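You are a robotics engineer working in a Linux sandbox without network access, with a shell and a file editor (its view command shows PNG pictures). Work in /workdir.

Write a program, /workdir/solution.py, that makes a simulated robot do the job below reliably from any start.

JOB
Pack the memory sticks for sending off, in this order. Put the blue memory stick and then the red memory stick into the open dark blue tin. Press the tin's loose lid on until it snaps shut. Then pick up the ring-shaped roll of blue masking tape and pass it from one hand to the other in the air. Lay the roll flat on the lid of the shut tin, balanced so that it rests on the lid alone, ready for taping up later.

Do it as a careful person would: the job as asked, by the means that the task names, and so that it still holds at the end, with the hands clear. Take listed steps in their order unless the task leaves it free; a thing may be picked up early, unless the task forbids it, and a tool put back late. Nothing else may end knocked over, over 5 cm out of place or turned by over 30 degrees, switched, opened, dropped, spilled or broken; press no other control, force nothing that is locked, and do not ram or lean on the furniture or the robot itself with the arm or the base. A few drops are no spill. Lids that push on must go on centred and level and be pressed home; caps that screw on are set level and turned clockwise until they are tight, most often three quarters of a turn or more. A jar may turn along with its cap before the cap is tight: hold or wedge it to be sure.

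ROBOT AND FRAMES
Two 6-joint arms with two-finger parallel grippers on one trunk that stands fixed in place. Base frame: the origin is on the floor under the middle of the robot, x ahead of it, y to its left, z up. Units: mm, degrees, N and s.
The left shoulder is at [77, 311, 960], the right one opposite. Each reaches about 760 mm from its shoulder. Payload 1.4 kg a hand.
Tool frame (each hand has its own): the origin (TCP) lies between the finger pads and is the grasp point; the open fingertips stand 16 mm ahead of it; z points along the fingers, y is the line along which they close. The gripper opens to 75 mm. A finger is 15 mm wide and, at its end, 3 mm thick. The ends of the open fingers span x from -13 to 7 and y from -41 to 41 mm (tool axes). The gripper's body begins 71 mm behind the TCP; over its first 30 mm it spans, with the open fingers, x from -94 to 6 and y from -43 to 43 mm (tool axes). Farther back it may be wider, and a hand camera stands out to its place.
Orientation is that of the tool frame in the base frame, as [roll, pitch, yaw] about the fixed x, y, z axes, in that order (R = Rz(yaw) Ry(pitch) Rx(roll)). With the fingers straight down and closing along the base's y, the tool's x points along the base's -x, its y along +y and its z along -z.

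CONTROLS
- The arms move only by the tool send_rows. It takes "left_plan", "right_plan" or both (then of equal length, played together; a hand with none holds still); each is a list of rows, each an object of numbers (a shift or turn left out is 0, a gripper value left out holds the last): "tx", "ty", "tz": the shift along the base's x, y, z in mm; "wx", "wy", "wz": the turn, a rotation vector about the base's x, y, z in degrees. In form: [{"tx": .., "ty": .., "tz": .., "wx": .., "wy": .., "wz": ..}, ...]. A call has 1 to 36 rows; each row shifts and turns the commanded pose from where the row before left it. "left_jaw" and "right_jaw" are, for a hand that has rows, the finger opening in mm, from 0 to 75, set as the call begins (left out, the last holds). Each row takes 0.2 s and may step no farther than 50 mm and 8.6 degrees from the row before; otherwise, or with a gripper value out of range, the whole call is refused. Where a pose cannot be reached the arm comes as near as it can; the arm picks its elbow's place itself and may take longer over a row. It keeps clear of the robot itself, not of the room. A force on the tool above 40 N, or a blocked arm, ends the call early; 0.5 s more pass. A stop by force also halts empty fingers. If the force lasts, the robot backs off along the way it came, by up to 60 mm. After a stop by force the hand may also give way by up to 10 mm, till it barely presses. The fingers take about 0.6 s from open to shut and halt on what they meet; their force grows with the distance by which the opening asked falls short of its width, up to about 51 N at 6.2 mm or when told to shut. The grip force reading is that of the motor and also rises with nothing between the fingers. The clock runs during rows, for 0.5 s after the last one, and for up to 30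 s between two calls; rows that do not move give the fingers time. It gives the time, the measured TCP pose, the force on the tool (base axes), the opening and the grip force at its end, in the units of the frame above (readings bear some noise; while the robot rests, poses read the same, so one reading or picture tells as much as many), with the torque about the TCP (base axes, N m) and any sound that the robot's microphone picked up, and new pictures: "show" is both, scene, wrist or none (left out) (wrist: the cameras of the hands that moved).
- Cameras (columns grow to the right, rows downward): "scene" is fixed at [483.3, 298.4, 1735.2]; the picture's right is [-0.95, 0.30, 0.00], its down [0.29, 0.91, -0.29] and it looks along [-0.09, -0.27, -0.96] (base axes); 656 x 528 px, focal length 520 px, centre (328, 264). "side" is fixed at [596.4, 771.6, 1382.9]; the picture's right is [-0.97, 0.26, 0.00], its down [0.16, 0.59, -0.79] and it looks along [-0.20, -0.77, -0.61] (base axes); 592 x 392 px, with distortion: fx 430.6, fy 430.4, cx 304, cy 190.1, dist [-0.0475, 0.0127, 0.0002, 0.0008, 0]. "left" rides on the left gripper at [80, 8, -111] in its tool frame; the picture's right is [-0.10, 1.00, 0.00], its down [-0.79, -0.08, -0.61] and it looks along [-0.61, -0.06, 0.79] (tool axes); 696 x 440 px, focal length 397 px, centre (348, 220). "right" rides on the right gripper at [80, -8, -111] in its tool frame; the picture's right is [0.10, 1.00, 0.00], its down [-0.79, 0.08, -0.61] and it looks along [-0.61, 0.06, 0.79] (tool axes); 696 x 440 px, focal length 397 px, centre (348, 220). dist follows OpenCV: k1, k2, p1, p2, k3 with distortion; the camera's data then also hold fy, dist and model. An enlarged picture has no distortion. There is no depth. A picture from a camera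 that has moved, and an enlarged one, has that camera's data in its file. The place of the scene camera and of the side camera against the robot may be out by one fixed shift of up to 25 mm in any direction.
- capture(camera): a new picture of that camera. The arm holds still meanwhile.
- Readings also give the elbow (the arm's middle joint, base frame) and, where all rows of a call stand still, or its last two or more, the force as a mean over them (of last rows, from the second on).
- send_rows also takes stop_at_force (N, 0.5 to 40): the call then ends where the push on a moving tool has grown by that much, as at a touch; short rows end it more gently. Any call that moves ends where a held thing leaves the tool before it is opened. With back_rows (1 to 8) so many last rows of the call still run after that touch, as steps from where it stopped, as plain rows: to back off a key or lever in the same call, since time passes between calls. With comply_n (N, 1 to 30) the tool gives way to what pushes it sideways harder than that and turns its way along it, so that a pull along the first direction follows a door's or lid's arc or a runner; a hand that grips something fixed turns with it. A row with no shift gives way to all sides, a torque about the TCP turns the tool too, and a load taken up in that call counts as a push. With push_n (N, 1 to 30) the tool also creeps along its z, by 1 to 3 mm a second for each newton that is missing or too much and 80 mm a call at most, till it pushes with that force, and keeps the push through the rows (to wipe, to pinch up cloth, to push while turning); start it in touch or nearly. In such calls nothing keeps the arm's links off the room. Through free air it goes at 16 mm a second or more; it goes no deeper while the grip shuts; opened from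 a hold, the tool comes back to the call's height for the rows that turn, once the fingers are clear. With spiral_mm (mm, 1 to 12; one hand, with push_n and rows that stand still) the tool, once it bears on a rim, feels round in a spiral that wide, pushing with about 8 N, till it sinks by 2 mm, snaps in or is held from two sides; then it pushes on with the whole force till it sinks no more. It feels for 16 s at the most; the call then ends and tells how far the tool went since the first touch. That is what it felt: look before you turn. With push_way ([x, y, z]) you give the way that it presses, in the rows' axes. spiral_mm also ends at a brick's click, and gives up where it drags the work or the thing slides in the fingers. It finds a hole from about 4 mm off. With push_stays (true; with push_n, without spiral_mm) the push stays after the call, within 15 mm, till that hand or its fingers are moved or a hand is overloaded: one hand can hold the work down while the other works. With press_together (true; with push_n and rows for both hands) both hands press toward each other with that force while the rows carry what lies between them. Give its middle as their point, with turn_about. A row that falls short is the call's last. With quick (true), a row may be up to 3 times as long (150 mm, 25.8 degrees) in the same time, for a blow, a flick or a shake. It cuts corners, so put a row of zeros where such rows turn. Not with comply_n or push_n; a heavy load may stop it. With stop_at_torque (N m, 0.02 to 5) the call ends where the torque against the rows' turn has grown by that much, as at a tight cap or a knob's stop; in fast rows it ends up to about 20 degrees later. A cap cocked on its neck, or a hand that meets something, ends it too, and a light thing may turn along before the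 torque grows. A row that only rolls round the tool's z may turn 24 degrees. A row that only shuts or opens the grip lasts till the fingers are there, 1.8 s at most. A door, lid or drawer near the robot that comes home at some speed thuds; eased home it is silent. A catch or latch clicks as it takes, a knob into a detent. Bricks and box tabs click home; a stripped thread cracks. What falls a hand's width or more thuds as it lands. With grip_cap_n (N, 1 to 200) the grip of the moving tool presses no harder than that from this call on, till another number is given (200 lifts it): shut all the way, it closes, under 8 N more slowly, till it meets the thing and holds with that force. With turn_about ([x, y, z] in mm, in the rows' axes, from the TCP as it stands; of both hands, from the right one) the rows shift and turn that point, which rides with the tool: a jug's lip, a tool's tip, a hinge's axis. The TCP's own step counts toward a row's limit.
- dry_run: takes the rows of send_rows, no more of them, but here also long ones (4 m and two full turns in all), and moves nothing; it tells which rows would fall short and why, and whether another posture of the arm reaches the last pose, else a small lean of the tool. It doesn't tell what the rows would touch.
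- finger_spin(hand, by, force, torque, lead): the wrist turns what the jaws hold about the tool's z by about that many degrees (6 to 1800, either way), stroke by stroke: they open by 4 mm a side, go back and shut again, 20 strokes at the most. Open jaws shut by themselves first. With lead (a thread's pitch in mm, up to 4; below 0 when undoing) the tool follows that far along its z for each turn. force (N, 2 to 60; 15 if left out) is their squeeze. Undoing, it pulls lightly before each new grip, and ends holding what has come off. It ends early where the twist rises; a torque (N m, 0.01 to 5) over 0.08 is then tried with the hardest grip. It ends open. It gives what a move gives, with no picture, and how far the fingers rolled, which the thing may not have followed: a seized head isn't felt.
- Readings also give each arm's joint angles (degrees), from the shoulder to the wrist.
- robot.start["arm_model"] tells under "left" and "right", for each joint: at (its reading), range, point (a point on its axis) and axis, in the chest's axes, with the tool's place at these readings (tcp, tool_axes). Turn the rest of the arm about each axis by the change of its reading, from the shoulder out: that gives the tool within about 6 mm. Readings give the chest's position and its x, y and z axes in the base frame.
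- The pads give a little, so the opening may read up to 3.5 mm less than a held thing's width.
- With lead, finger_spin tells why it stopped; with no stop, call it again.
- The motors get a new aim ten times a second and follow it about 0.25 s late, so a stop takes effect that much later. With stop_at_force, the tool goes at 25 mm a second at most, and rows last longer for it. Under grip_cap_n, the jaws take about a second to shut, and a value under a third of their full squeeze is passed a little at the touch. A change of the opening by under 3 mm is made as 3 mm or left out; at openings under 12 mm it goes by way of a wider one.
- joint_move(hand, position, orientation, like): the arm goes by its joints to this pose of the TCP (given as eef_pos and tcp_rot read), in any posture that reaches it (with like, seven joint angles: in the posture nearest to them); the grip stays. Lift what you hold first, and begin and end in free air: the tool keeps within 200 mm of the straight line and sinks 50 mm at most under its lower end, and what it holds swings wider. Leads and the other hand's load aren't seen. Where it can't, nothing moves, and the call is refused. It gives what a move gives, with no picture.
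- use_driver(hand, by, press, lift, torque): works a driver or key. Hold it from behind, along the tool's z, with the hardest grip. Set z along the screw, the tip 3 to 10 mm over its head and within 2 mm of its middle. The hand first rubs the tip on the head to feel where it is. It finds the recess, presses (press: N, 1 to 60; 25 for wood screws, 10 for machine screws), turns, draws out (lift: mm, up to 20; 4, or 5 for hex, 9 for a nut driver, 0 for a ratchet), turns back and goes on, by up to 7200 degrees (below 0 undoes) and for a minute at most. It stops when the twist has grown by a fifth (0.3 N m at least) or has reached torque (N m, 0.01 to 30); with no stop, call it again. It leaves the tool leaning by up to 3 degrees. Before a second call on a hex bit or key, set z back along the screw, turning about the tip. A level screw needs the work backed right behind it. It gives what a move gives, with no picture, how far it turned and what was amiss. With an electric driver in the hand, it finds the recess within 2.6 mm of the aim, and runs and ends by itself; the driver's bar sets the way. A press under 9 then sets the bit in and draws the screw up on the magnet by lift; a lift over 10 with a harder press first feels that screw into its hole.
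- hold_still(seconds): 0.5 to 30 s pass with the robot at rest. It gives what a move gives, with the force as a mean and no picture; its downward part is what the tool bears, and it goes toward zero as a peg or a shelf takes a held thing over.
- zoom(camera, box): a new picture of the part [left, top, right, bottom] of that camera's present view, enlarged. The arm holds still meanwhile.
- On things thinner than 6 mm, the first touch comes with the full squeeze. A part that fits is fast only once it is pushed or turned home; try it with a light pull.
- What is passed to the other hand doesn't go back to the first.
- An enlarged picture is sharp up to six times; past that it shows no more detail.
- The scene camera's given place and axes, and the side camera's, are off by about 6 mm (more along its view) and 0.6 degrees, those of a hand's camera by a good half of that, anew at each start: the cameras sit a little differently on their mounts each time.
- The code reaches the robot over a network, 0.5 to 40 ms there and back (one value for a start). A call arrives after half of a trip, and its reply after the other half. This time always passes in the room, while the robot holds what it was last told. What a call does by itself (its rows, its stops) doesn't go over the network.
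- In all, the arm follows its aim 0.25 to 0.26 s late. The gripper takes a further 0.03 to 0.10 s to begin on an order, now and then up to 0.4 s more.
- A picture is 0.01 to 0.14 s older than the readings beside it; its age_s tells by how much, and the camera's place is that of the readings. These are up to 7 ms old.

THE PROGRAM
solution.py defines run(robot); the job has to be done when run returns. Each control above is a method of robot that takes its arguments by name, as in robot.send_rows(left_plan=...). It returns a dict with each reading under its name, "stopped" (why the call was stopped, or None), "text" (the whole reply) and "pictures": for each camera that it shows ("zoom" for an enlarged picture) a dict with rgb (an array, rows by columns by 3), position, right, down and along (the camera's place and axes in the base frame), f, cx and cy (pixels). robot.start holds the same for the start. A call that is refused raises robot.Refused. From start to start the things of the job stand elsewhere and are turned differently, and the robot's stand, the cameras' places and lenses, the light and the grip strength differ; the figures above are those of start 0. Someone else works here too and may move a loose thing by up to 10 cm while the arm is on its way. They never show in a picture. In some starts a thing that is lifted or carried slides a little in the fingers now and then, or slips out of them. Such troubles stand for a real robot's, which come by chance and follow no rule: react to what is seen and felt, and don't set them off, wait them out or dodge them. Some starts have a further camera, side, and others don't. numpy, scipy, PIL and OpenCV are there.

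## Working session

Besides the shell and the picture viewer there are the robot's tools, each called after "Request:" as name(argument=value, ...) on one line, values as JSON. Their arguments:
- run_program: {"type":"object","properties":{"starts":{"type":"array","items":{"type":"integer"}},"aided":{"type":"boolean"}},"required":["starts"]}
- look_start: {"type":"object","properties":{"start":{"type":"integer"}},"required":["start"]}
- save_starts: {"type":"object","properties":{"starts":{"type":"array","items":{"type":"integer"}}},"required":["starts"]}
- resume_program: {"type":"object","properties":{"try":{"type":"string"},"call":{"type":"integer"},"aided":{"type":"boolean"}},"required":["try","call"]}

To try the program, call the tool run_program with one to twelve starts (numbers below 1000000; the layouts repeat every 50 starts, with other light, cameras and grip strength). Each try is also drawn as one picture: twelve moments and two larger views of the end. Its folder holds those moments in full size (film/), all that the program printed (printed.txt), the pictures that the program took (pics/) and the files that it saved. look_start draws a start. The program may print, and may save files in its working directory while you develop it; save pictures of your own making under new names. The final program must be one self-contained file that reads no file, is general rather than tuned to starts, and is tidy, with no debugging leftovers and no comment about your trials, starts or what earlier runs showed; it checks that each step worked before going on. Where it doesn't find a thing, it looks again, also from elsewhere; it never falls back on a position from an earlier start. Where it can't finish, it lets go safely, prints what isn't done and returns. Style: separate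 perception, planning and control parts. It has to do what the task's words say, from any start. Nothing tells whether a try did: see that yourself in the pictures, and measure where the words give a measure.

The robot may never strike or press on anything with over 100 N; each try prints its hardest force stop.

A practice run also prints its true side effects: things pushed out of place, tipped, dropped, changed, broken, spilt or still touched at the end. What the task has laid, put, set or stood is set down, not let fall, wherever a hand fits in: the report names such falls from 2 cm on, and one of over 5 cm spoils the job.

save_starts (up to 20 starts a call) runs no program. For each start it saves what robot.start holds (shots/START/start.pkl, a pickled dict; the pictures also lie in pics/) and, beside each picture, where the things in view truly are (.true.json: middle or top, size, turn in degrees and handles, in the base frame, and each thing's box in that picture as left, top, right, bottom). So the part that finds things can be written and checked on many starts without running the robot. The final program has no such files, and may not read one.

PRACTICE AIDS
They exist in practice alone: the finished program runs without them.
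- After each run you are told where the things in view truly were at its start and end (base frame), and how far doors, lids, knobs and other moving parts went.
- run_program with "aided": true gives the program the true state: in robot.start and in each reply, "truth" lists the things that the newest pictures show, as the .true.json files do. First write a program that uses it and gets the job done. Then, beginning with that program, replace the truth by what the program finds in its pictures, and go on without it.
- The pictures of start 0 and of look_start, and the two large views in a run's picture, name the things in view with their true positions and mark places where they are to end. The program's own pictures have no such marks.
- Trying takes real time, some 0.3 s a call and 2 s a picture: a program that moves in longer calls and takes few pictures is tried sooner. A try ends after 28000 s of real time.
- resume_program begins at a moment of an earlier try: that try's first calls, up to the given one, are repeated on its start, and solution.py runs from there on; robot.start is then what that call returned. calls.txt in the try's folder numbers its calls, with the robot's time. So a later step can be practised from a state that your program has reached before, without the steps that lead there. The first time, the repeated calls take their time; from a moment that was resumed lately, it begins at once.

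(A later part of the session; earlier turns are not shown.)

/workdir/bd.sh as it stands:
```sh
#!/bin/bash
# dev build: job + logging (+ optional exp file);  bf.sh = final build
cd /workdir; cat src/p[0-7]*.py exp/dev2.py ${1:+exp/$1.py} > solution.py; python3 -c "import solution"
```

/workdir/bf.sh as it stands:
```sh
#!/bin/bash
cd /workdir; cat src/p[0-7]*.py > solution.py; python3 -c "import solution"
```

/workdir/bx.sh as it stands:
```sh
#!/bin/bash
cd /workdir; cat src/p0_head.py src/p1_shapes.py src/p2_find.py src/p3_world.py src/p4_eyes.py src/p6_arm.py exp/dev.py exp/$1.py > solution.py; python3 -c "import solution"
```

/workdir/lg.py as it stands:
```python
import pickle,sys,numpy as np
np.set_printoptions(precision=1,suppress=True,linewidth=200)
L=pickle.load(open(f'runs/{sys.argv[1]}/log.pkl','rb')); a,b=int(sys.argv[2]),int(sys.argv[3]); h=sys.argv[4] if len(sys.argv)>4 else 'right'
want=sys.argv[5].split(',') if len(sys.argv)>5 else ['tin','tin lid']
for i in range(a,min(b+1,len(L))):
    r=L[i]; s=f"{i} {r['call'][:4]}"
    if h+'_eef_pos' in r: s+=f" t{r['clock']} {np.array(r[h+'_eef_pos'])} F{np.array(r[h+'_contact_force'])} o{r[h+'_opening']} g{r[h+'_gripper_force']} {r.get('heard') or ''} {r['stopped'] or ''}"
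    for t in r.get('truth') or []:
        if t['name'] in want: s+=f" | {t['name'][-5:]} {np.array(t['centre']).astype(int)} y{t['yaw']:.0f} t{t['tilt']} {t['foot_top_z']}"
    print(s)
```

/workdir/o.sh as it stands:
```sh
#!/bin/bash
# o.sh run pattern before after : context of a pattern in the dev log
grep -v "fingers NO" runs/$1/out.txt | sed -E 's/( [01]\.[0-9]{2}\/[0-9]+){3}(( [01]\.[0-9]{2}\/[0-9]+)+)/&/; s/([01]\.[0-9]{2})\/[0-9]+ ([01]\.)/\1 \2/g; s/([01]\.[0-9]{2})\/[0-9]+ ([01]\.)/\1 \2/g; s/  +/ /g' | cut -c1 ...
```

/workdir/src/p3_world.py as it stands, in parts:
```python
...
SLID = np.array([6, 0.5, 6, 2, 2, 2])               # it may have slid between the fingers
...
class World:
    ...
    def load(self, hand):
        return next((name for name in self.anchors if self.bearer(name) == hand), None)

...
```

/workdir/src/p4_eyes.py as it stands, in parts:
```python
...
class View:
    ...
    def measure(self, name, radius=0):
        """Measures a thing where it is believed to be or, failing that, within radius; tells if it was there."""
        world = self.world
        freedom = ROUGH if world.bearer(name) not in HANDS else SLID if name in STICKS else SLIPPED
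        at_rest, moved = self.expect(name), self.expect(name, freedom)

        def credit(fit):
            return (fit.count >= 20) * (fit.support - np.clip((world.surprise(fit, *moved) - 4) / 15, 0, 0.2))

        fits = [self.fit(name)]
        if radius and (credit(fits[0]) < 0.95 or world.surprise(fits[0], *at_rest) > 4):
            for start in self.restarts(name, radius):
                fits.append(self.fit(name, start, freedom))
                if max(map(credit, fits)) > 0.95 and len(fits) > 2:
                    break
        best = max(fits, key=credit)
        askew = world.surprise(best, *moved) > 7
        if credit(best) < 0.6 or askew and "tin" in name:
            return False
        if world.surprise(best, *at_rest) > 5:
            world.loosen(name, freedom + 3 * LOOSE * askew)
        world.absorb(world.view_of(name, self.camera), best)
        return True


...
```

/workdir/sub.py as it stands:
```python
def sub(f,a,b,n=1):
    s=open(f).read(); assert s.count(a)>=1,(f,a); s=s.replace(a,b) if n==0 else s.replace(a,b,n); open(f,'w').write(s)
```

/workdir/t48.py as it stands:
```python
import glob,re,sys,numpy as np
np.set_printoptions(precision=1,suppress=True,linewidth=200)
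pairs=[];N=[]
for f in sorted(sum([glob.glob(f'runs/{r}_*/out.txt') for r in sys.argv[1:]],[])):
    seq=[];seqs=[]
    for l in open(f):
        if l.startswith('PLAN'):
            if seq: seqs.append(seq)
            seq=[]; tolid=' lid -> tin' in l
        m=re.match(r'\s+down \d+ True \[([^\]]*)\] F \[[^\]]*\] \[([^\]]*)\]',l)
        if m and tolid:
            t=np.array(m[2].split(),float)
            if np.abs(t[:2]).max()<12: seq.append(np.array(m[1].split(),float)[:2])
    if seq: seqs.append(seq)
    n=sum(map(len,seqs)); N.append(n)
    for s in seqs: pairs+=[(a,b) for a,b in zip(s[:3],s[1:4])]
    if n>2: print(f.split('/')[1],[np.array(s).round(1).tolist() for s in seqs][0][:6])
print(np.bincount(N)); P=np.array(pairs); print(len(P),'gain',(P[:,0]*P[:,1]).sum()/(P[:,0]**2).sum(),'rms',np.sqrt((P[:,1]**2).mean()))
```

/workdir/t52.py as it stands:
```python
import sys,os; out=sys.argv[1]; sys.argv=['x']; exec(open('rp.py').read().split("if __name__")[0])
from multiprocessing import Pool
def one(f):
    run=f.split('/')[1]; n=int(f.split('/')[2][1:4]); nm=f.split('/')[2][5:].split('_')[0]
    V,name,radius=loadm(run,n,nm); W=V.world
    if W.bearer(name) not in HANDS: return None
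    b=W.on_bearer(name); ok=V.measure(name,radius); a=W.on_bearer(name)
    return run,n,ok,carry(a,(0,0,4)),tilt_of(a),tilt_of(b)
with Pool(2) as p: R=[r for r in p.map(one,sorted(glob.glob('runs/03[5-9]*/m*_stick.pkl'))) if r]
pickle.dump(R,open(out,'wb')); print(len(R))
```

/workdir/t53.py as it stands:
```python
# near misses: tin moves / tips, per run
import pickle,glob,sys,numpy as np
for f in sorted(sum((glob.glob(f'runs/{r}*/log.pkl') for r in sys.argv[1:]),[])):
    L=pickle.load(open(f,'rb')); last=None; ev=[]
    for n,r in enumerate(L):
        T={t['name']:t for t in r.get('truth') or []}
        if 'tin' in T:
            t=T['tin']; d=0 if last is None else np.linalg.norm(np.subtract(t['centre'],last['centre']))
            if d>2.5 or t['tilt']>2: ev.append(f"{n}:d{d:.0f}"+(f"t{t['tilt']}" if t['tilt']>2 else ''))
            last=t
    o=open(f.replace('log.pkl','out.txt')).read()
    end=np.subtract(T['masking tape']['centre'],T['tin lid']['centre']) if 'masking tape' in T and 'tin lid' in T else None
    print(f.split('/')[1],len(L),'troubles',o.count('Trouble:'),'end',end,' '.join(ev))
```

Request:
run_program(starts=[5224,4719,4822,5319,5422,5500,5602,5705,5808,5913,6016,6121], aided=true)

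```text
start 5224: the program ran to its end; ended at 237 s after 128 calls; force stops 0; side effects: none; picture: runs/040_start5224/film.png
truly, at the start (base frame, mm): memory stick middle [500.0, 98.0, 754.0], turned 0.0 degrees; tin middle [493.0, -33.0, 758.0], turned 163.0 degrees; memory stick middle [510.0, -262.0, 754.0], turned 0.0 degrees; masking tape middle [515.0, 337.0, 762.0], turned -3.0 degrees; tin lid middle [510.0, -180.0, 751.0], turned 0.0 degrees; patch lead plug middle [685.0, 110.0, 756.0], turned 112.0 degrees; patch lead plug middle [685.0, 0.0, 756.0], turned -112.0 degrees; field recorder stop key middle [700.0, 246.0, 790.0], slid to -0.0 (shut 0.0, open 2.0)
truly, at the end (base frame, mm): memory stick middle [492.0, -21.0, 758.0], turned -106.0 degrees; tin middle [490.0, -32.0, 758.0], turned 163.0 degrees; memory stick middle [489.0, -45.0, 758.0], turned 74.0 degrees; masking tape middle [491.0, -34.0, 783.0], turned 31.0 degrees; tin lid middle [490.0, -32.0, 769.0], turned -17.0 degrees
truly, parts that move: field recorder stop key slides from 0 (shut) to 2 (open) mm: -0 at the start, -0 to -0 on the way, -0 at the end; top pedestal drawer slides from 0 (shut) to 455 (open) mm: 0 at the start, 0 to 0 on the way, 0 at the end; recorder level wheel turns from 0 (shut) to 270 (open) degrees: 135 at the start, 135 to 135 on the way, 135 at the end; field recorder record key slides from 0 (shut) to 2 (open) mm: -0 at the start, -0 to -0 on the way, -0 at the end; recorder power switch slides from 0 (shut) to 8 (open) mm: 0 at the start, 0 to 0 on the way, 0 at the end; test key slides from 0 (shut) to 2 (open) mm: -0 at the start, -0 to -0 on the way, -0 at the end
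END calls 128 clock 236.8 real 303

start 4719: the program ran to its end; ended at 263 s after 142 calls; force stops 0; side effects: none; picture: runs/040_start4719/film.png
truly, at the start (base frame, mm): memory stick middle [450.0, 98.0, 754.0], turned 0.0 degrees; tin middle [356.0, 19.0, 758.0], turned -167.0 degrees; memory stick middle [460.0, -262.0, 754.0], turned 0.0 degrees; masking tape middle [465.0, 327.0, 762.0], turned -156.0 degrees; tin lid middle [460.0, -180.0, 751.0], turned 0.0 degrees; patch lead plug middle [635.0, 110.0, 756.0], turned 112.0 degrees; patch lead plug middle [635.0, 0.0, 756.0], turned -112.0 degrees; field recorder stop key middle [650.0, 246.0, 790.0], slid to -0.0 (shut 0.0, open 2.0); field recorder record key middle [650.0, 278.0, 790.0], slid to -0.0 (shut 0.0, open 2.0); recorder level wheel middle [670.0, 216.0, 771.0], turned to 135.0 degrees (shut 0.0, open 270.0)
truly, at the end (base frame, mm): memory stick middle [350.0, 32.0, 758.0], turned -77.0 degrees; tin middle [356.0, 20.0, 758.0], turned -167.0 degrees; memory stick middle [359.0, 11.0, 758.0], turned 103.0 degrees; masking tape middle [356.0, 18.0, 783.0], turned -112.0 degrees; tin lid middle [356.0, 20.0, 769.0], turned 13.0 degrees; memory card middle [620.0, 467.0, 772.0], turned -90.0 degrees; memory card middle [620.0, 433.0, 772.0], turned -90.0 degrees; memory card middle [620.0, 501.0, 772.0], turned -90.0 degrees; memory card middle [620.0, 399.0, 772.0], turned -90.0 degrees; card rack middle [620.0, 450.0, 759.0], turned -90.0 degrees; solid state drive middle [594.0, 680.0, 808.0], turned -90.0 degrees
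truly, parts that move: field recorder stop key slides from 0 (shut) to 2 (open) mm: -0 at the start, -0 to -0 on the way, -0 at the end; field recorder record key slides from 0 (shut) to 2 (open) mm: -0 at the start, -0 to -0 on the way, -0 at the end; recorder level wheel turns from 0 (shut) to 270 (open) degrees: 135 at the start, 135 to 135 on the way, 135 at the end; top pedestal drawer slides from 0 (shut) to 455 (open) mm: 0 at the start, 0 to 0 on the way, 0 at the end; recorder power switch slides from 0 (shut) to 8 (open) mm: 0 at the start, 0 to 0 on the way, 0 at the end; middle pedestal drawer slides from 0 (shut) to 455 (open) mm: 0 at the start, 0 to 0 on the way, 0 at the end; test key slides from 0 (shut) to 2 (open) mm: -0 at the start, -0 to -0 on the way, -0 at the end
Trouble: the left arm was stopped: stopped in row 7 (left hand): the held thing left the tool; the commanded pose is now the measured one.
Trouble: the roll has slipped out of the left hand.
END calls 142 clock 263.0 real 345

start 4822: the program ran to its end; ended at 207 s after 121 calls; force stops 0; side effects: none; picture: runs/040_start4822/film.png
truly, at the start (base frame, mm): memory stick middle [500.0, 98.0, 754.0], turned 0.0 degrees; tin middle [397.0, 2.0, 758.0], turned -141.0 degrees; memory stick middle [510.0, -262.0, 754.0], turned 0.0 degrees; masking tape middle [423.0, 316.0, 762.0], turned 164.0 degrees; tin lid middle [510.0, -180.0, 751.0], turned 0.0 degrees; memory card middle [670.0, 467.0, 772.0], turned -90.0 degrees; memory card middle [670.0, 501.0, 772.0], turned -90.0 degrees; memory card middle [670.0, 433.0, 772.0], turned -90.0 degrees
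truly, at the end (base frame, mm): memory stick middle [391.0, 14.0, 758.0], turned -50.0 degrees; tin middle [399.0, 3.0, 758.0], turned -141.0 degrees; memory stick middle [404.0, -8.0, 758.0], turned 130.0 degrees; masking tape middle [398.0, 1.0, 783.0], turned -157.0 degrees; tin lid middle [399.0, 3.0, 769.0], turned 40.0 degrees
truly, parts that move: field recorder stop key slides from 0 (shut) to 2 (open) mm: -0 at the start, -0 to -0 on the way, -0 at the end; recorder level wheel turns from 0 (shut) to 270 (open) degrees: 135 at the start, 135 to 135 on the way, 135 at the end; field recorder record key slides from 0 (shut) to 2 (open) mm: -0 at the start, -0 to -0 on the way, -0 at the end; top pedestal drawer slides from 0 (shut) to 455 (open) mm: 0 at the start, 0 to 0 on the way, 0 at the end; recorder power switch slides from 0 (shut) to 8 (open) mm: 0 at the start, 0 to 0 on the way, 0 at the end; middle pedestal drawer slides from 0 (shut) to 455 (open) mm: 0 at the start, 0 to 0 on the way, 0 at the end
END calls 121 clock 207.2 real 274

start 5319: the program ran to its end; ended at 225 s after 118 calls; force stops 0; side effects: none; picture: runs/040_start5319/film.png
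truly, at the start (base frame, mm): memory stick middle [450.0, 98.0, 754.0], turned 0.0 degrees; tin middle [356.0, 19.0, 758.0], turned -167.0 degrees; memory stick middle [460.0, -262.0, 754.0], turned 0.0 degrees; masking tape middle [465.0, 327.0, 762.0], turned -156.0 degrees; tin lid middle [460.0, -180.0, 751.0], turned 0.0 degrees; patch lead plug middle [635.0, 0.0, 756.0], turned -112.0 degrees; patch lead plug middle [635.0, 110.0, 756.0], turned 112.0 degrees; field recorder stop key middle [650.0, 246.0, 790.0], slid to -0.0 (shut 0.0, open 2.0); field recorder record key middle [650.0, 278.0, 790.0], slid to -0.0 (shut 0.0, open 2.0); recorder level wheel middle [670.0, 216.0, 771.0], turned to 135.0 degrees (shut 0.0, open 270.0); patch lead middle [674.0, 57.0, 753.0]; recorder power switch middle [652.0, 322.0, 792.0], slid to 0.0 (shut 0.0, open 8.0)
truly, at the end (base frame, mm): memory stick middle [354.0, 30.0, 758.0], turned -77.0 degrees; tin middle [360.0, 19.0, 758.0], turned -167.0 degrees; memory stick middle [358.0, 3.0, 758.0], turned 103.0 degrees; masking tape middle [361.0, 18.0, 783.0], turned -110.0 degrees; tin lid middle [360.0, 19.0, 769.0], turned 13.0 degrees; memory card middle [620.0, 467.0, 772.0], turned -90.0 degrees; memory card middle [620.0, 433.0, 772.0], turned -90.0 degrees; memory card middle [620.0, 501.0, 772.0], turned -90.0 degrees; memory card middle [620.0, 399.0, 772.0], turned -90.0 degrees; card rack middle [620.0, 450.0, 759.0], turned -90.0 degrees; solid state drive middle [594.0, 680.0, 808.0], turned -90.0 degrees
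truly, parts that move: field recorder stop key slides from 0 (shut) to 2 (open) mm: -0 at the start, -0 to -0 on the way, -0 at the end; field recorder record key slides from 0 (shut) to 2 (open) mm: -0 at the start, -0 to -0 on the way, -0 at the end; recorder level wheel turns from 0 (shut) to 270 (open) degrees: 135 at the start, 135 to 135 on the way, 135 at the end; recorder power switch slides from 0 (shut) to 8 (open) mm: 0 at the start, 0 to 0 on the way, 0 at the end; top pedestal drawer slides from 0 (shut) to 455 (open) mm: 0 at the start, 0 to 0 on the way, 0 at the end; middle pedestal drawer slides from 0 (shut) to 455 (open) mm: 0 at the start, 0 to 0 on the way, 0 at the end; test key slides from 0 (shut) to 2 (open) mm: -0 at the start, -0 to -0 on the way, -0 at the end
END calls 118 clock 225.2 real 294

start 5422: the program ran to its end; ended at 275 s after 176 calls; force stops 0; side effects: none; picture: runs/040_start5422/film.png
truly, at the start (base frame, mm): memory stick middle [500.0, 98.0, 754.0], turned 0.0 degrees; tin middle [397.0, 2.0, 758.0], turned -141.0 degrees; memory stick middle [510.0, -262.0, 754.0], turned 0.0 degrees; masking tape middle [423.0, 316.0, 762.0], turned 164.0 degrees; tin lid middle [510.0, -180.0, 751.0], turned 0.0 degrees; patch lead plug middle [685.0, 0.0, 756.0], turned -112.0 degrees; patch lead plug middle [685.0, 110.0, 756.0], turned 112.0 degrees
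truly, at the end (base frame, mm): memory stick middle [390.0, 12.0, 758.0], turned -48.0 degrees; tin middle [403.0, 5.0, 758.0], turned -139.0 degrees; memory stick middle [408.0, -9.0, 758.0], turned 133.0 degrees; masking tape middle [403.0, 0.0, 783.0], turned -154.0 degrees; tin lid middle [403.0, 5.0, 769.0], turned 42.0 degrees
truly, parts that move: top pedestal drawer slides from 0 (shut) to 455 (open) mm: 0 at the start, 0 to 0 on the way, 0 at the end; recorder level wheel turns from 0 (shut) to 270 (open) degrees: 135 at the start, 135 to 135 on the way, 135 at the end; field recorder stop key slides from 0 (shut) to 2 (open) mm: -0 at the start, -0 to -0 on the way, -0 at the end; field recorder record key slides from 0 (shut) to 2 (open) mm: -0 at the start, -0 to -0 on the way, -0 at the end; recorder power switch slides from 0 (shut) to 8 (open) mm: 0 at the start, 0 to 0 on the way, 0 at the end; middle pedestal drawer slides from 0 (shut) to 455 (open) mm: 0 at the start, 0 to 0 on the way, 0 at the end
END calls 176 clock 274.7 real 397

start 5500: the program ran to its end; ended at 218 s after 141 calls; force stops 0; side effects: none; picture: runs/040_start5500/film.png
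truly, at the start (base frame, mm): memory stick middle [500.0, 98.0, 754.0], turned 0.0 degrees; tin middle [466.0, -1.0, 758.0], turned 84.0 degrees; memory stick middle [510.0, -262.0, 754.0], turned 0.0 degrees; masking tape middle [566.0, 278.0, 762.0], turned -128.0 degrees; tin lid middle [510.0, -180.0, 751.0], turned 0.0 degrees; patch lead plug middle [685.0, 110.0, 756.0], turned 112.0 degrees; patch lead plug middle [685.0, 0.0, 756.0], turned -112.0 degrees; field recorder stop key middle [700.0, 246.0, 790.0], slid to -0.0 (shut 0.0, open 2.0)
truly, at the end (base frame, mm): memory stick middle [453.0, -2.0, 758.0], turned -7.0 degrees; tin middle [466.0, -5.0, 758.0], turned 84.0 degrees; memory stick middle [478.0, -5.0, 758.0], turned -6.0 degrees; masking tape middle [464.0, -5.0, 783.0], turned -150.0 degrees; tin lid middle [466.0, -5.0, 769.0], turned 84.0 degrees
truly, parts that move: field recorder stop key slides from 0 (shut) to 2 (open) mm: -0 at the start, -0 to -0 on the way, -0 at the end; recorder level wheel turns from 0 (shut) to 270 (open) degrees: 135 at the start, 135 to 135 on the way, 135 at the end; field recorder record key slides from 0 (shut) to 2 (open) mm: -0 at the start, -0 to -0 on the way, -0 at the end; recorder power switch slides from 0 (shut) to 8 (open) mm: 0 at the start, 0 to 0 on the way, 0 at the end; top pedestal drawer slides from 0 (shut) to 455 (open) mm: 0 at the start, 0 to 0 on the way, 0 at the end; test key slides from 0 (shut) to 2 (open) mm: -0 at the start, -0 to -0 on the way, -0 at the end
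END calls 141 clock 218.2 real 302

start 5602: the program ran to its end; ended at 227 s after 131 calls; force stops 0; side effects: none; picture: runs/040_start5602/film.png
truly, at the start (base frame, mm): memory stick middle [500.0, 98.0, 754.0], turned 0.0 degrees; tin middle [505.0, -59.0, 758.0], turned 42.0 degrees; memory stick middle [510.0, -262.0, 754.0], turned 0.0 degrees; masking tape middle [447.0, 235.0, 762.0], turned -131.0 degrees; tin lid middle [510.0, -180.0, 751.0], turned 0.0 degrees
truly, at the end (base frame, mm): memory stick middle [500.0, -54.0, 758.0], turned -47.0 degrees; tin middle [506.0, -61.0, 758.0], turned 43.0 degrees; memory stick middle [515.0, -70.0, 758.0], turned -47.0 degrees; masking tape middle [504.0, -62.0, 783.0], turned -105.0 degrees; tin lid middle [506.0, -61.0, 769.0], turned 43.0 degrees
truly, parts that move: top pedestal drawer slides from 0 (shut) to 455 (open) mm: 0 at the start, 0 to 0 on the way, 0 at the end; recorder level wheel turns from 0 (shut) to 270 (open) degrees: 135 at the start, 135 to 135 on the way, 135 at the end; field recorder stop key slides from 0 (shut) to 2 (open) mm: -0 at the start, -0 to -0 on the way, -0 at the end; field recorder record key slides from 0 (shut) to 2 (open) mm: -0 at the start, -0 to -0 on the way, -0 at the end; recorder power switch slides from 0 (shut) to 8 (open) mm: 0 at the start, 0 to 0 on the way, 0 at the end; test key slides from 0 (shut) to 2 (open) mm: -0 at the start, -0 to -0 on the way, -0 at the end; tester switch turns from -12 (shut) to 12 (open) degrees: -12 at the start, -12 to -12 on the way, -12 at the end
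END calls 131 clock 227.3 real 293

start 5705: the program ran to its end; ended at 280 s after 158 calls; force stops 0; side effects: none; picture: runs/040_start5705/film.png
truly, at the start (base frame, mm): memory stick middle [500.0, 148.0, 754.0], turned 0.0 degrees; tin middle [501.0, -54.0, 758.0], turned 157.0 degrees; memory stick middle [510.0, -212.0, 754.0], turned 0.0 degrees; masking tape middle [415.0, 338.0, 762.0], turned -28.0 degrees; tin lid middle [510.0, -130.0, 751.0], turned 0.0 degrees; patch lead plug middle [685.0, 160.0, 756.0], turned 112.0 degrees; field recorder stop key middle [700.0, 296.0, 790.0], slid to -0.0 (shut 0.0, open 2.0); patch lead plug middle [685.0, 50.0, 756.0], turned -112.0 degrees; field recorder record key middle [700.0, 328.0, 790.0], slid to -0.0 (shut 0.0, open 2.0); recorder level wheel middle [720.0, 266.0, 771.0], turned to 135.0 degrees (shut 0.0, open 270.0); recorder power switch middle [702.0, 372.0, 792.0], slid to 0.0 (shut 0.0, open 8.0); patch lead middle [724.0, 107.0, 753.0]
truly, at the end (base frame, mm): memory stick middle [466.0, -25.0, 758.0], turned -113.0 degrees; tin middle [461.0, -37.0, 758.0], turned 157.0 degrees; memory stick middle [458.0, -46.0, 758.0], turned 67.0 degrees; masking tape middle [462.0, -41.0, 783.0], turned -10.0 degrees; tin lid middle [461.0, -37.0, 769.0], turned -23.0 degrees
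truly, parts that move: field recorder stop key slides from 0 (shut) to 2 (open) mm: -0 at the start, -0 to -0 on the way, -0 at the end; field recorder record key slides from 0 (shut) to 2 (open) mm: -0 at the start, -0 to -0 on the way, -0 at the end; recorder level wheel turns from 0 (shut) to 270 (open) degrees: 135 at the start, 135 to 135 on the way, 135 at the end; recorder power switch slides from 0 (shut) to 8 (open) mm: 0 at the start, 0 to 0 on the way, 0 at the end; top pedestal drawer slides from 0 (shut) to 455 (open) mm: 0 at the start, 0 to 0 on the way, 0 at the end; middle pedestal drawer slides from 0 (shut) to 455 (open) mm: 0 at the start, 0 to 0 on the way, 0 at the end
Trouble: the red stick is not under the hand.
END calls 158 clock 279.6 real 347

start 5808: the program ran to its end; ended at 231 s after 135 calls; force stops 0; side effects: none; picture: runs/040_start5808/film.png
truly, at the start (base frame, mm): memory stick middle [450.0, 98.0, 754.0], turned 0.0 degrees; tin middle [492.0, -19.0, 758.0], turned 95.0 degrees; memory stick middle [460.0, -262.0, 754.0], turned 0.0 degrees; masking tape middle [508.0, 298.0, 762.0], turned 37.0 degrees; tin lid middle [460.0, -180.0, 751.0], turned 0.0 degrees; patch lead plug middle [635.0, 110.0, 756.0], turned 112.0 degrees; patch lead plug middle [635.0, 0.0, 756.0], turned -112.0 degrees; field recorder stop key middle [650.0, 246.0, 790.0], slid to -0.0 (shut 0.0, open 2.0); field recorder record key middle [650.0, 278.0, 790.0], slid to -0.0 (shut 0.0, open 2.0); recorder level wheel middle [670.0, 216.0, 771.0], turned to 135.0 degrees (shut 0.0, open 270.0); recorder power switch middle [652.0, 322.0, 792.0], slid to 0.0 (shut 0.0, open 8.0); patch lead middle [674.0, 57.0,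 753.0]; memory card middle [620.0, 399.0, 772.0], turned -90.0 degrees
truly, at the end (base frame, mm): memory stick middle [477.0, -21.0, 758.0], turned 5.0 degrees; tin middle [492.0, -23.0, 758.0], turned 95.0 degrees; memory stick middle [505.0, -20.0, 758.0], turned 4.0 degrees; masking tape middle [490.0, -24.0, 783.0], turned 67.0 degrees; tin lid middle [492.0, -23.0, 769.0], turned 95.0 degrees; memory card middle [620.0, 467.0, 772.0], turned -90.0 degrees; memory card middle [620.0, 433.0, 772.0], turned -90.0 degrees; memory card middle [620.0, 501.0, 772.0], turned -90.0 degrees; memory card middle [620.0, 399.0, 772.0], turned -90.0 degrees; card rack middle [620.0, 450.0, 759.0], turned -90.0 degrees; solid state drive middle [594.0, 680.0, 808.0], turned -90.0 degrees
truly, parts that move: field recorder stop key slides from 0 (shut) to 2 (open) mm: -0 at the start, -0 to -0 on the way, -0 at the end; field recorder record key slides from 0 (shut) to 2 (open) mm: -0 at the start, -0 to -0 on the way, -0 at the end; recorder level wheel turns from 0 (shut) to 270 (open) degrees: 135 at the start, 135 to 135 on the way, 135 at the end; recorder power switch slides from 0 (shut) to 8 (open) mm: 0 at the start, 0 to 0 on the way, 0 at the end; top pedestal drawer slides from 0 (shut) to 455 (open) mm: 0 at the start, 0 to 0 on the way, 0 at the end; test key slides from 0 (shut) to 2 (open) mm: -0 at the start, -0 to -0 on the way, -0 at the end; tester switch turns from -12 (shut) to 12 (open) degrees: -12 at the start, -12 to -12 on the way, -12 at the end
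END calls 135 clock 231.5 real 304

start 5913: the program ran to its end; ended at 215 s after 132 calls; force stops 0; side effects: none; picture: runs/040_start5913/film.png
truly, at the start (base frame, mm): memory stick middle [500.0, 48.0, 754.0], turned 0.0 degrees; tin middle [524.0, -139.0, 758.0], turned 2.0 degrees; memory stick middle [510.0, -312.0, 754.0], turned 0.0 degrees; masking tape middle [530.0, 243.0, 762.0], turned -77.0 degrees; tin lid middle [510.0, -230.0, 751.0], turned 0.0 degrees; patch lead plug middle [685.0, 60.0, 756.0], turned 112.0 degrees; field recorder stop key middle [700.0, 196.0, 790.0], slid to -0.0 (shut 0.0, open 2.0); patch lead plug middle [685.0, -50.0, 756.0], turned -112.0 degrees; field recorder record key middle [700.0, 228.0, 790.0], slid to -0.0 (shut 0.0, open 2.0); recorder level wheel middle [720.0, 166.0, 771.0], turned to 135.0 degrees (shut 0.0, open 270.0); recorder power switch middle [702.0, 272.0, 792.0], slid to 0.0 (shut 0.0, open 8.0)
truly, at the end (base frame, mm): memory stick middle [521.0, -129.0, 758.0], turned 95.0 degrees; tin middle [524.0, -139.0, 758.0], turned 5.0 degrees; memory stick middle [524.0, -152.0, 758.0], turned 93.0 degrees; masking tape middle [524.0, -141.0, 783.0], turned -72.0 degrees; tin lid middle [524.0, -139.0, 769.0], turned 3.0 degrees
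truly, parts that move: field recorder stop key slides from 0 (shut) to 2 (open) mm: -0 at the start, -0 to -0 on the way, -0 at the end; field recorder record key slides from 0 (shut) to 2 (open) mm: -0 at the start, -0 to -0 on the way, -0 at the end; recorder level wheel turns from 0 (shut) to 270 (open) degrees: 135 at the start, 135 to 135 on the way, 135 at the end; recorder power switch slides from 0 (shut) to 8 (open) mm: 0 at the start, 0 to 0 on the way, 0 at the end; top pedestal drawer slides from 0 (shut) to 455 (open) mm: 0 at the start, 0 to 0 on the way, 0 at the end; test key slides from 0 (shut) to 2 (open) mm: -0 at the start, -0 to -0 on the way, -0 at the end; middle pedestal drawer slides from 0 (shut) to 455 (open) mm: 0 at the start, 0 to 0 on the way, 0 at the end; copy station switch turns from -12 (shut) to 12 (open) degrees: -12 at the start, -12 to -12 on the way, -12 at the end
END calls 132 clock 215.5 real 287

start 6016: the program ran to its end; ended at 279 s after 175 calls; force stops 0; side effects: none; picture: runs/040_start6016/film.png
truly, at the start (base frame, mm): memory stick middle [500.0, 48.0, 754.0], turned 0.0 degrees; tin middle [500.0, -127.0, 758.0], turned -58.0 degrees; memory stick middle [510.0, -312.0, 754.0], turned 0.0 degrees; masking tape middle [468.0, 219.0, 762.0], turned 20.0 degrees; tin lid middle [510.0, -230.0, 751.0], turned 0.0 degrees; memory card middle [670.0, 417.0, 772.0], turned -90.0 degrees; memory card middle [670.0, 451.0, 772.0], turned -90.0 degrees; memory card middle [670.0, 383.0, 772.0], turned -90.0 degrees
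truly, at the end (base frame, mm): memory stick middle [510.0, -124.0, 758.0], turned 33.0 degrees; tin middle [499.0, -131.0, 758.0], turned -58.0 degrees; memory stick middle [488.0, -137.0, 758.0], turned 32.0 degrees; masking tape middle [499.0, -132.0, 783.0], turned 38.0 degrees; tin lid middle [499.0, -131.0, 769.0], turned -58.0 degrees
truly, parts that move: top pedestal drawer slides from 0 (shut) to 455 (open) mm: 0 at the start, 0 to 0 on the way, 0 at the end; recorder level wheel turns from 0 (shut) to 270 (open) degrees: 135 at the start, 135 to 135 on the way, 135 at the end; field recorder stop key slides from 0 (shut) to 2 (open) mm: -0 at the start, -0 to -0 on the way, -0 at the end; field recorder record key slides from 0 (shut) to 2 (open) mm: -0 at the start, -0 to -0 on the way, -0 at the end; recorder power switch slides from 0 (shut) to 8 (open) mm: 0 at the start, 0 to 0 on the way, 0 at the end; test key slides from 0 (shut) to 2 (open) mm: -0 at the start, -0 to -0 on the way, -0 at the end; middle pedestal drawer slides from 0 (shut) to 455 (open) mm: 0 at the start, 0 to 0 on the way, 0 at the end
Trouble: the right hand met something on its way down.
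END calls 175 clock 278.5 real 390

start 6121: the program ran to its end; ended at 239 s after 140 calls; force stops 0; side effects: none; picture: runs/040_start6121/film.png
truly, at the start (base frame, mm): memory stick middle [500.0, 98.0, 754.0], turned 0.0 degrees; tin middle [452.0, -34.0, 758.0], turned 119.0 degrees; memory stick middle [510.0, -262.0, 754.0], turned 0.0 degrees; masking tape middle [487.0, 265.0, 762.0], turned -10.0 degrees; tin lid middle [510.0, -180.0, 751.0], turned 0.0 degrees; patch lead plug middle [685.0, 0.0, 756.0], turned -112.0 degrees
truly, at the end (base frame, mm): memory stick middle [443.0, -43.0, 758.0], turned 29.0 degrees; tin middle [453.0, -37.0, 758.0], turned 119.0 degrees; memory stick middle [465.0, -31.0, 758.0], turned 29.0 degrees; masking tape middle [454.0, -38.0, 783.0], turned 23.0 degrees; tin lid middle [453.0, -37.0, 769.0], turned 118.0 degrees
truly, parts that move: top pedestal drawer slides from 0 (shut) to 455 (open) mm: 0 at the start, 0 to 0 on the way, 0 at the end; recorder level wheel turns from 0 (shut) to 270 (open) degrees: 135 at the start, 135 to 135 on the way, 135 at the end; field recorder stop key slides from 0 (shut) to 2 (open) mm: -0 at the start, -0 to -0 on the way, -0 at the end; field recorder record key slides from 0 (shut) to 2 (open) mm: -0 at the start, -0 to -0 on the way, -0 at the end; recorder power switch slides from 0 (shut) to 8 (open) mm: 0 at the start, 0 to 0 on the way, 0 at the end
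END calls 140 clock 238.7 real 317
```

```bash
cd /workdir; python3 t53.py 040 | cut -c1-150; ./o.sh 040_start6016 "met something" 14 4; echo; grep -E "push|down|PLAN|heard" runs/040_start5422/out.txt | cut -c1-130 | sed -n 8,50p; python3 t48.py 040 | tail -15
```

```text
040_start4719 143 troubles 2 end [ 0. -2. 14.] 53:d3
040_start4822 122 troubles 0 end [-1. -2. 14.] 33:d3 54:d4
040_start5224 129 troubles 0 end [ 1. -2. 14.] 55:d4
040_start5319 119 troubles 0 end [ 1. -1. 14.] 49:d4
040_start5422 177 troubles 0 end [ 0. -5. 14.] 53:d4 84:d4
040_start5500 142 troubles 0 end [-2.  0. 14.] 31:d4
040_start5602 132 troubles 0 end [-2. -1. 14.] 
040_start5705 159 troubles 1 end [ 1. -4. 14.] 19:d41 21:d45 22:d29 24:d14 47:d4 86:d4
040_start5808 136 troubles 0 end [-2. -1. 14.] 50:d4
040_start5913 133 troubles 0 end [ 0. -2. 14.] 31:d3 54:d3
040_start6016 176 troubles 1 end [ 0. -1. 14.] 39:d4 89:d4
040_start6121 141 troubles 0 end [ 1. -1. 14.] 34:d4
 18 r blue stick@desk ok sh1.0 0.99 1.00 1.00/114 d9.6/1.8 [494.2 55. 750.7] yaw 89.6 tilt 0.0 ERR [-5.8 7. 0.7] -0
 21 r blue stick@desk ok sh1.0 1.00/109 d1.1/0.5 [494.1 54.6 750.9] yaw 90.0 tilt 0.0 ERR [-5.9 6.6 0.9] 0
 down 22 True [ 1. 0.9 -0.7 0.4 -0.3 -0.1] F [-4.4, -5.1, 2.7] 
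 jaw 23 right 0 -> 55.1 grip 19.5 F [-2.8, -3.2, 1.3]
 25 r blue stick@right ok sh0.9 0.78 0.64 0.43 0.36 0.33 0.48 0.79 0.66 0.57 0.80 0.77 0.79 0.69 0.67 0.59 0.44 0.80 0.08 0.81 0.25 0.77 0.43 0.78 0.43 0.79 0.46 0.42 0.0
 27 r blue stick@right ok sh0.9 0.93 0.93 0.93 0.72 0.77 0.93 0.93 0.93 0.93 0.27 0.47 0.44 0.93 0.46 0.93 0.08 0.83 0.47 0.93 0.45 0.93 0.40 0.38 0.39 0.00/0 d0.0/0.0 [ 
 27 r tin@desk ok sh1.0 1.00/176 d5.1/1.4 [ 496.3 -121.9 752. ] yaw 121.8 tilt 0.1 ERR [-3.7 5.1 2.5] -0
 30 r blue stick@right ok sh0.9 0.54 0.90 0.53 0.44 0.37 0.53 0.43 0.53 0.39 0.46 0.48 0.43 0.91 0.39 0.54 0.15 0.52 0.42 0.52 0.43 0.54 0.09 0.08 0.05 0.28/35 d9.7/20.2 
 30 r tin@desk ok sh0.8 1.00/128 d2.5/0.3 [ 495.6 -121.5 751.6] yaw 121.8 tilt 0.1 ERR [-4.4 5.5 2.1] -0
 33 r blue stick@right ok sh1.0 0.89 0.45 0.93 0.93 0.75 0.91 0.90 0.91 0.92 0.49 0.04 0.48 0.89 0.06 0.90 0.10 0.87 0.49 0.91 0.49 0.88 0.47 0.03 0.04 0.17/17 d6.0/4.6 [
 33 r tin@desk ok sh0.9 0.99/124 d0.4/0.1 [ 495.5 -121.4 751.5] yaw 121.7 tilt 0.1 ERR [-4.5 5.6 2. ] -0
 36 r blue stick@right ok sh1.0 0.93 0.94 0.94 0.90 0.77 0.93 0.95/84 d1.1/1.6 [-2.4 -0.4 27.2] yaw 90.4 tilt 55.1 ERR [ 8.4 12.4 -1.6] -0
 36 r tin@desk ok sh0.8 1.00/124 d0.2/0.1 [ 495.5 -121.4 751.4] yaw 121.7 tilt 0.1 ERR [-4.5 5.6 1.9] -0
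 down 38 None [-7.2 -2. -9. -0.8 1.8 0.1] F [-2.5, -0.7, 6.6] 
Trouble: the right hand met something on its way down.
 40 r blue stick@right ok sh1.0 0.90 0.73 0.89 0.81 0.52 0.92 0.89 0.89 0.88 0.96/92 d11.1/5.9 [ 7.6 -0.8 22.6] yaw 92.1 tilt 59.7 ERR [ 0.8 6.1 -2.2] -3
 43 r blue stick@right ok sh1.0 0.97 0.31 0.98/96 d1.0/2.0 [ 7.9 0.1 22.9] yaw 92.5 tilt 61.6 ERR [-3. 5.1 -4.6] -4
 down 44 True [ 1.1 0.8 3.2 0.1 -0.1 -0.1] F [-2.2, -4.3, 2.6] 
 jaw 45 right 63 -> 63.1 grip 0.0 F [-3.4, -3.9, 0.3]

  down 62 True [ 1.3  0.8 -1.   0.1 -0.6 -0.1] F [-4.0, -2.3, 4.7] 
  down 74 True [ 1.3  2.5  1.1  0.5 -0.5  0. ] F [-2.6, -4.6, 2.2] [-2. -5. 11.]
  push 76 1 [396.1  -3.7 783.1] F [1.3, -0.1, 1.9] ([401.0, 5.0, 758.0], 750.0) ([399.0, 0.0, 769.0], 767.0)
  down 84 True [-3.1 -1.9 -1.  -0.3  0.5 -0.1] F [0.3, -1.5, 2.1] [ 0.  0. 12.]
  push 86 1 [401.2   2.8 785.2] F [-0.9, -2.1, 2.2] ([405.0, 7.0, 758.0], 750.0) ([405.0, 7.0, 770.0], 768.0)
  down 94 True [ 0.4  0.5  0.7  0.2  0.  -0. ] F [-2.4, -3.2, 2.5] [-3. -2. 11.]
  push 96 6 [396.6  -1.  782. ] F [-0.3, 0.0, 7.7] ([404.0, 6.0, 758.0], 750.0) ([401.0, 4.0, 768.0], 767.0)
  push 97 12 [396.2  -1.8 780.9] F [0.6, 1.3, 12.4] ([403.0, 6.0, 758.0], 750.0) ([401.0, 4.0, 768.0], 767.0)
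  push 98 17 [395.7  -2.3 780. ] F [0.4, 0.9, 18.1] ([403.0, 6.0, 758.0], 750.0) ([401.0, 4.0, 768.0], 766.0)
  push 99 21 [394.8  -2.8 778.9] F [-0.4, 0.1, 22.0] ([403.0, 6.0, 758.0], 750.0) ([401.0, 4.0, 768.0], 766.0)
  push 100 1 [396.3  -0.7 782.4] F [1.2, 0.1, 4.0] ([403.0, 6.0, 758.0], 750.0) ([401.0, 4.0, 768.0], 767.0)
  down 110 True [-1.3 -1.2 -0.2 -0.3  0.2  0.1] F [-3.4, -4.5, 1.8] [ 0.  0. 12.]
  push 112 1 [399.8   1.4 784.2] F [0.4, -0.2, 1.9] ([404.0, 6.0, 758.0], 750.0) ([404.0, 6.0, 770.0], 768.0)
  down 120 True [ 2.7  3.7  1.4  0.7 -0.7 -0.1] F [-2.5, -3.8, 2.5] [-4. -6. 11.]
  push 122 1 [395.1  -4.2 782.7] F [0.5, 1.1, 1.8] ([403.0, 6.0, 758.0], 750.0) ([399.0, 0.0, 769.0], 767.0)
  down 130 True [ 0.5  0.6 -0.5  0.1 -0.1  0.1] F [-0.7, -1.3, 2.3] [ 0.  0. 12.]
  push 132 6 [399.   -0.2 783.3] F [-0.1, 0.4, 7.8] ([403.0, 5.0, 758.0], 750.0) ([404.0, 5.0, 770.0], 768.0)
  push 133 12 [398.5  -0.8 782. ] F [-1.6, -1.2, 13.5] ([403.0, 5.0, 758.0], 750.0) ([404.0, 5.0, 769.0], 768.0)
   # 134 heard: snap
  push 134 17 [397.4  -0.9 780.2] F [-0.3, 0.5, 17.9] ([403.0, 5.0, 758.0], 750.0) ([403.0, 5.0, 769.0], 767.0)
  push 135 1 [399.    0.2 783.1] F [0.9, 0.0, 3.6] ([403.0, 5.0, 758.0], 750.0) ([403.0, 5.0, 769.0], 767.0)
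PLAN #137 t=193 left roll -> None  pitch 35 open 46 merit 33 5
  down 144 True [ 1.   0.1  4.9 -0.  -0.4 -0.2] F [-3.8, 0.1, 3.3] 
  down 171 True [ 0.4  1.4  1.4  0.4 -0.1  0.2] F [-4.4, -4.3, 1.1] 
040_start5422 [[1.3, 2.5], [-3.1, -1.9], [0.4, 0.5], [-1.3, -1.2], [2.7, 3.7], [0.5, 0.6]]
[0 8 3 0 0 0 1]
6 gain -0.4039785768936496 rms 1.3032011868216409
```

```bash
cd /workdir; python3 lg.py 040_start6016 24 44 right "tin,memory stick" | grep -v capt | cut -c1-150;  python3 rp.py 040_start6016 25:blue 27:blue 30:blue 33:blue 36:blue 40:blue 43:blue
```

```text
24 send t36.4 [492.8  57.5 812.4] F[-0.5 -0.5 -2.3] o55.1 g19.7   | stick [498  49 792] y-1 t91 [787.0, 796.0] | tin [ 500 -127  758] y-58 t0 [750.0, 
26 send t40.5 [ 477.5 -134.6  827.1] F[ 6.1  3.7 -1.4] o55.1 g20.2   | stick [ 479 -136  807] y31 t90 [802.0, 811.0] | tin [ 500 -127  758] y-58 t0 [7
28 send t42.8 [ 482.9 -140.9  819.1] F[-1.6  0.5  1.9] o55.1 g19.9   | stick [ 484 -142  800] y31 t90 [796.0, 804.0] | tin [ 500 -127  758] y-58 t0 [7
29 send t44.3 [ 483.6 -137.4  799. ] F[-1.  -1.3  1.5] o55.1 g19.5   | stick [ 486 -140  780] y31 t90 [776.0, 784.0] | tin [ 500 -127  758] y-58 t0 [7
31 send t47.0 [ 471.8 -143.3  821.4] F[ 4.8  1.8 -1.6] o55.1 g20.2   | stick [ 473 -144  801] y32 t90 [797.0, 806.0] | tin [ 500 -127  758] y-58 t0 [7
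32 send t48.5 [ 474.8 -139.2  801.4] F[-1.9 -1.5  1.7] o55.1 g19.6   | stick [ 477 -142  782] y31 t90 [778.0, 786.0] | tin [ 500 -127  758] y-58 t0 [7
34 send t51.1 [ 470.1 -144.6  824.5] F[ 4.6  2.3 -1.3] o55.1 g19.7   | stick [ 472 -145  804] y32 t90 [800.0, 809.0] | tin [ 500 -127  758] y-58 t0 [7
35 send t52.6 [ 469.8 -141.6  802.2] F[-0.4 -1.8  2.6] o55.1 g19.4   | stick [ 473 -144  783] y31 t90 [779.0, 788.0] | tin [ 500 -127  758] y-58 t0 [7
37 send t55.0 [ 474.8 -136.9  799.2] F[-4.1 -1.9  1.1] o55.1 g19.3   | stick [ 477 -140  780] y31 t90 [776.0, 784.0] | tin [ 500 -127  758] y-58 t0 [7
38 send t57.3 [ 481.8 -135.1  790. ] F[-2.5 -0.7  6.6] o55.1 g18.9   | stick [ 485 -136  772] y31 t90 [767.0, 776.0] | tin [ 500 -127  758] y-59 t0 [7
39 send t59.0 [ 480.4 -135.5  821.8] F[ 0.2 -1.3 -3.4] o55.1 g19.1   | stick [ 483 -137  801] y31 t90 [797.0, 806.0] | tin [ 497 -129  758] y-59 t0 [7
41 send t62.6 [495.6  61.  828.3] F[-5.5 -6.4 -0.8] o55.1 g19.4   | stick [502  52 809] y-2 t90 [805.0, 813.0] | tin [ 497 -129  758] y-59 t0 [750.0, 
42 send t64.5 [497.   66.7 792.3] F[-8.3 -8.3  1.7] o55.1 g19.5   | stick [503  58 773] y-2 t90 [769.0, 777.0] | tin [ 497 -129  758] y-59 t0 [750.0, 
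44 send t67.2 [498.2  69.8 776. ] F[-2.2 -4.3  2.6] o55.1 g19.0   | stick [504  61 757] y-2 t90 [753.0, 761.0] | tin [ 497 -129  758] y-59 t0 [750.0, 
25:blue blue stick plain 0.78 79 surprise 0.7 0.7 [ 0.6 -0.  -0.6  0.9  0.2  1.3] sd [2. 2. 2. 3. 3. 3.]
   sight 0.57 [-14.    0.    0.1   0.    0.    0.2] 0.39 45 surprise 3.1 0.4
   -> True [ 7.3 -0.  16.4] 89 36.7
27:blue blue stick plain 0.93 95 surprise 1.1 0.2 [-0.  0. -0. -0. -0. -0.] sd [0.1 0.1 0.7 1.1 0.8 0.2]
   sight 0.2 [-11.8  -7.6   0.2   0.    0.    1.7] 0.38 46 surprise 40.8 1.8
   -> True [ 7.3 -0.  16.4] 89 36.7
30:blue blue stick plain 0.54 55 surprise 2.7 1.4 [-0.2 -0.1  0.1  0.1  0.1  0.4] sd [0.1 0.1 0.6 0.8 0.6 0.1]
   sight 0.03 [-8.2  5.4  0.2 -0.  -0.  -1.7] 0.36 37 surprise 61.2 2.7
   -> True [ 0.4 -1.4 23. ] 88 56.6
33:blue blue stick plain 0.89 82 surprise 1.7 0.9 [ 0.3  0.  -0.1 -1.1  0.3 -1.2] sd [0.4 0.3 2.6 1.1 5.  0.7]
   sight -0.34 [-11.9   8.6   2.3   2.5   1.4   7.6] 0.86 68 surprise 23.6 3.2
   -> True [-2.7 -0.7 28.2] 90 56.6
36:blue blue stick plain 0.93 84 surprise 4.6 1.7 [-0.3 -0.   0.2  0.4 -0.4  0.4] sd [0.3 0.2 1.9 0.8 3.2 0.4]
   sight -0.13 [   3.3  -14.4    1.7  -51.6  -30.9 -158.5] 0.59 48 surprise 56.2 48.7
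   -> True [-2.4 -0.4 27.2] 90 55.1
40:blue blue stick plain 0.9 79 surprise 5.2 1.7 [ 0.1  0.1 -0.2 -0.2  0.6  0.4] sd [0.2 0.2 1.6 0.9 2.1 0.3]
   sight -0.32 [-11.3   9.6   1.4   1.8   1.1   6.8] 0.75 58 surprise 27.6 1.6
   -> True [ 7.6 -0.8 22.6] 92 59.7
43:blue blue stick plain 0.97 96 surprise 5.9 4.2 [-5.3  0.4  2.4  0.1  0.9 -0.3] sd [0.2 0.2 1.5 0.7 1.1 0.2]
   sight 0.28 [-12.5   4.4   5.5  -8.5   0.2 -19.4] 0.89 88 surprise 8.3 2.0
   -> True [ 7.9  0.1 22.9] 92 61.6
```

View /tmp/m.png

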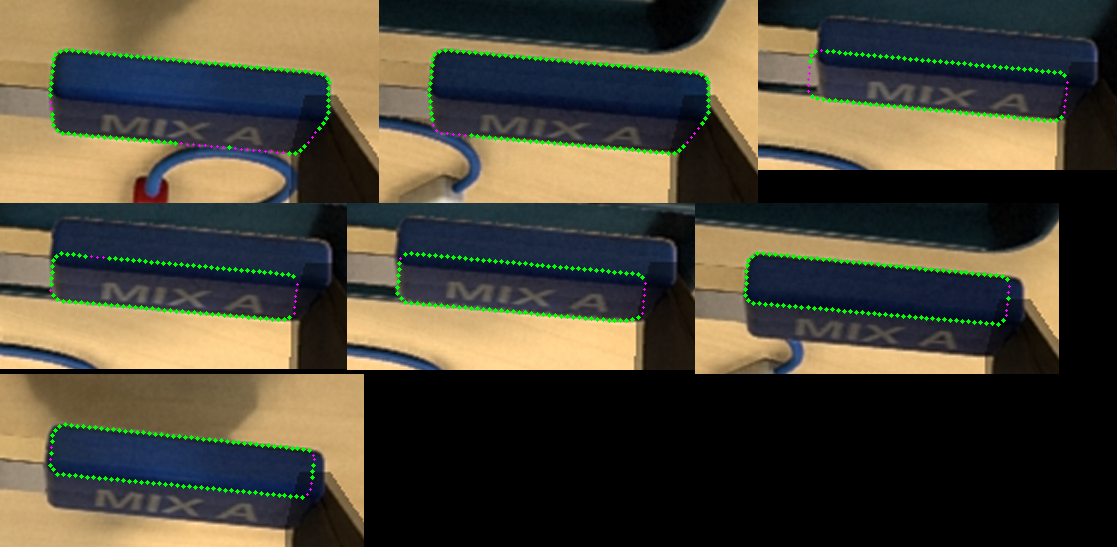

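```bash
cd /workdir; sed -i "s#runs/03\[5-9\]\*/#runs/0[34][05-9]*/#" t52.py; python3 t52.py /tmp/a.pkl
cat > /tmp/ed.py <<'E'
from sub import sub
sub('src/p4_eyes.py','''        if credit(best) < 0.6 or askew and "tin" in name:
''','''        if credit(best) < 0.6 or askew and ("tin" in name or freedom is SLID):
''')
E
PYTHONPATH=. python3 /tmp/ed.py; python3 t52.py /tmp/b.pkl; python3 - <<'E'
import pickle,numpy as np
np.set_printoptions(precision=1,suppress=True)
A=pickle.load(open('/tmp/a.pkl','rb'));B=pickle.load(open('/tmp/b.pkl','rb'))
for a,b in zip(A,B):
    if a[2]!=b[2] or not b[2] or np.linalg.norm(a[3]-b[3])>1.2 or abs(b[4]-b[5])>7: print(a[0],a[1],'was',round(a[5]),'|',a[2],a[3],round(a[4]),'|',b[2],b[3],round(b[4]))
E
```

```text
372
372
037_start3230 30 was 50 | True [ 7.   0.4 12.4] 41 | True [ 7.   0.4 12.4] 41
038_start75 49 was 38 | False [ 3.9 -0.  13.6] 38 | False [ 3.9 -0.  13.6] 38
039_start5224 23 was 58 | True [ 3.5  0.  14.3] 40 | True [ 3.5  0.  14.3] 40
040_start6016 30 was 37 | True [-2.9 -1.4 20.8] 57 | False [ 4.9 -0.1 13.2] 37
```

```bash
cd /workdir; ./bd.sh e34; rm -rf runs/0[01]*/pics; df -h . | tail -1
```

```text
/dev/vda        252G   16G   66G  19% /
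```

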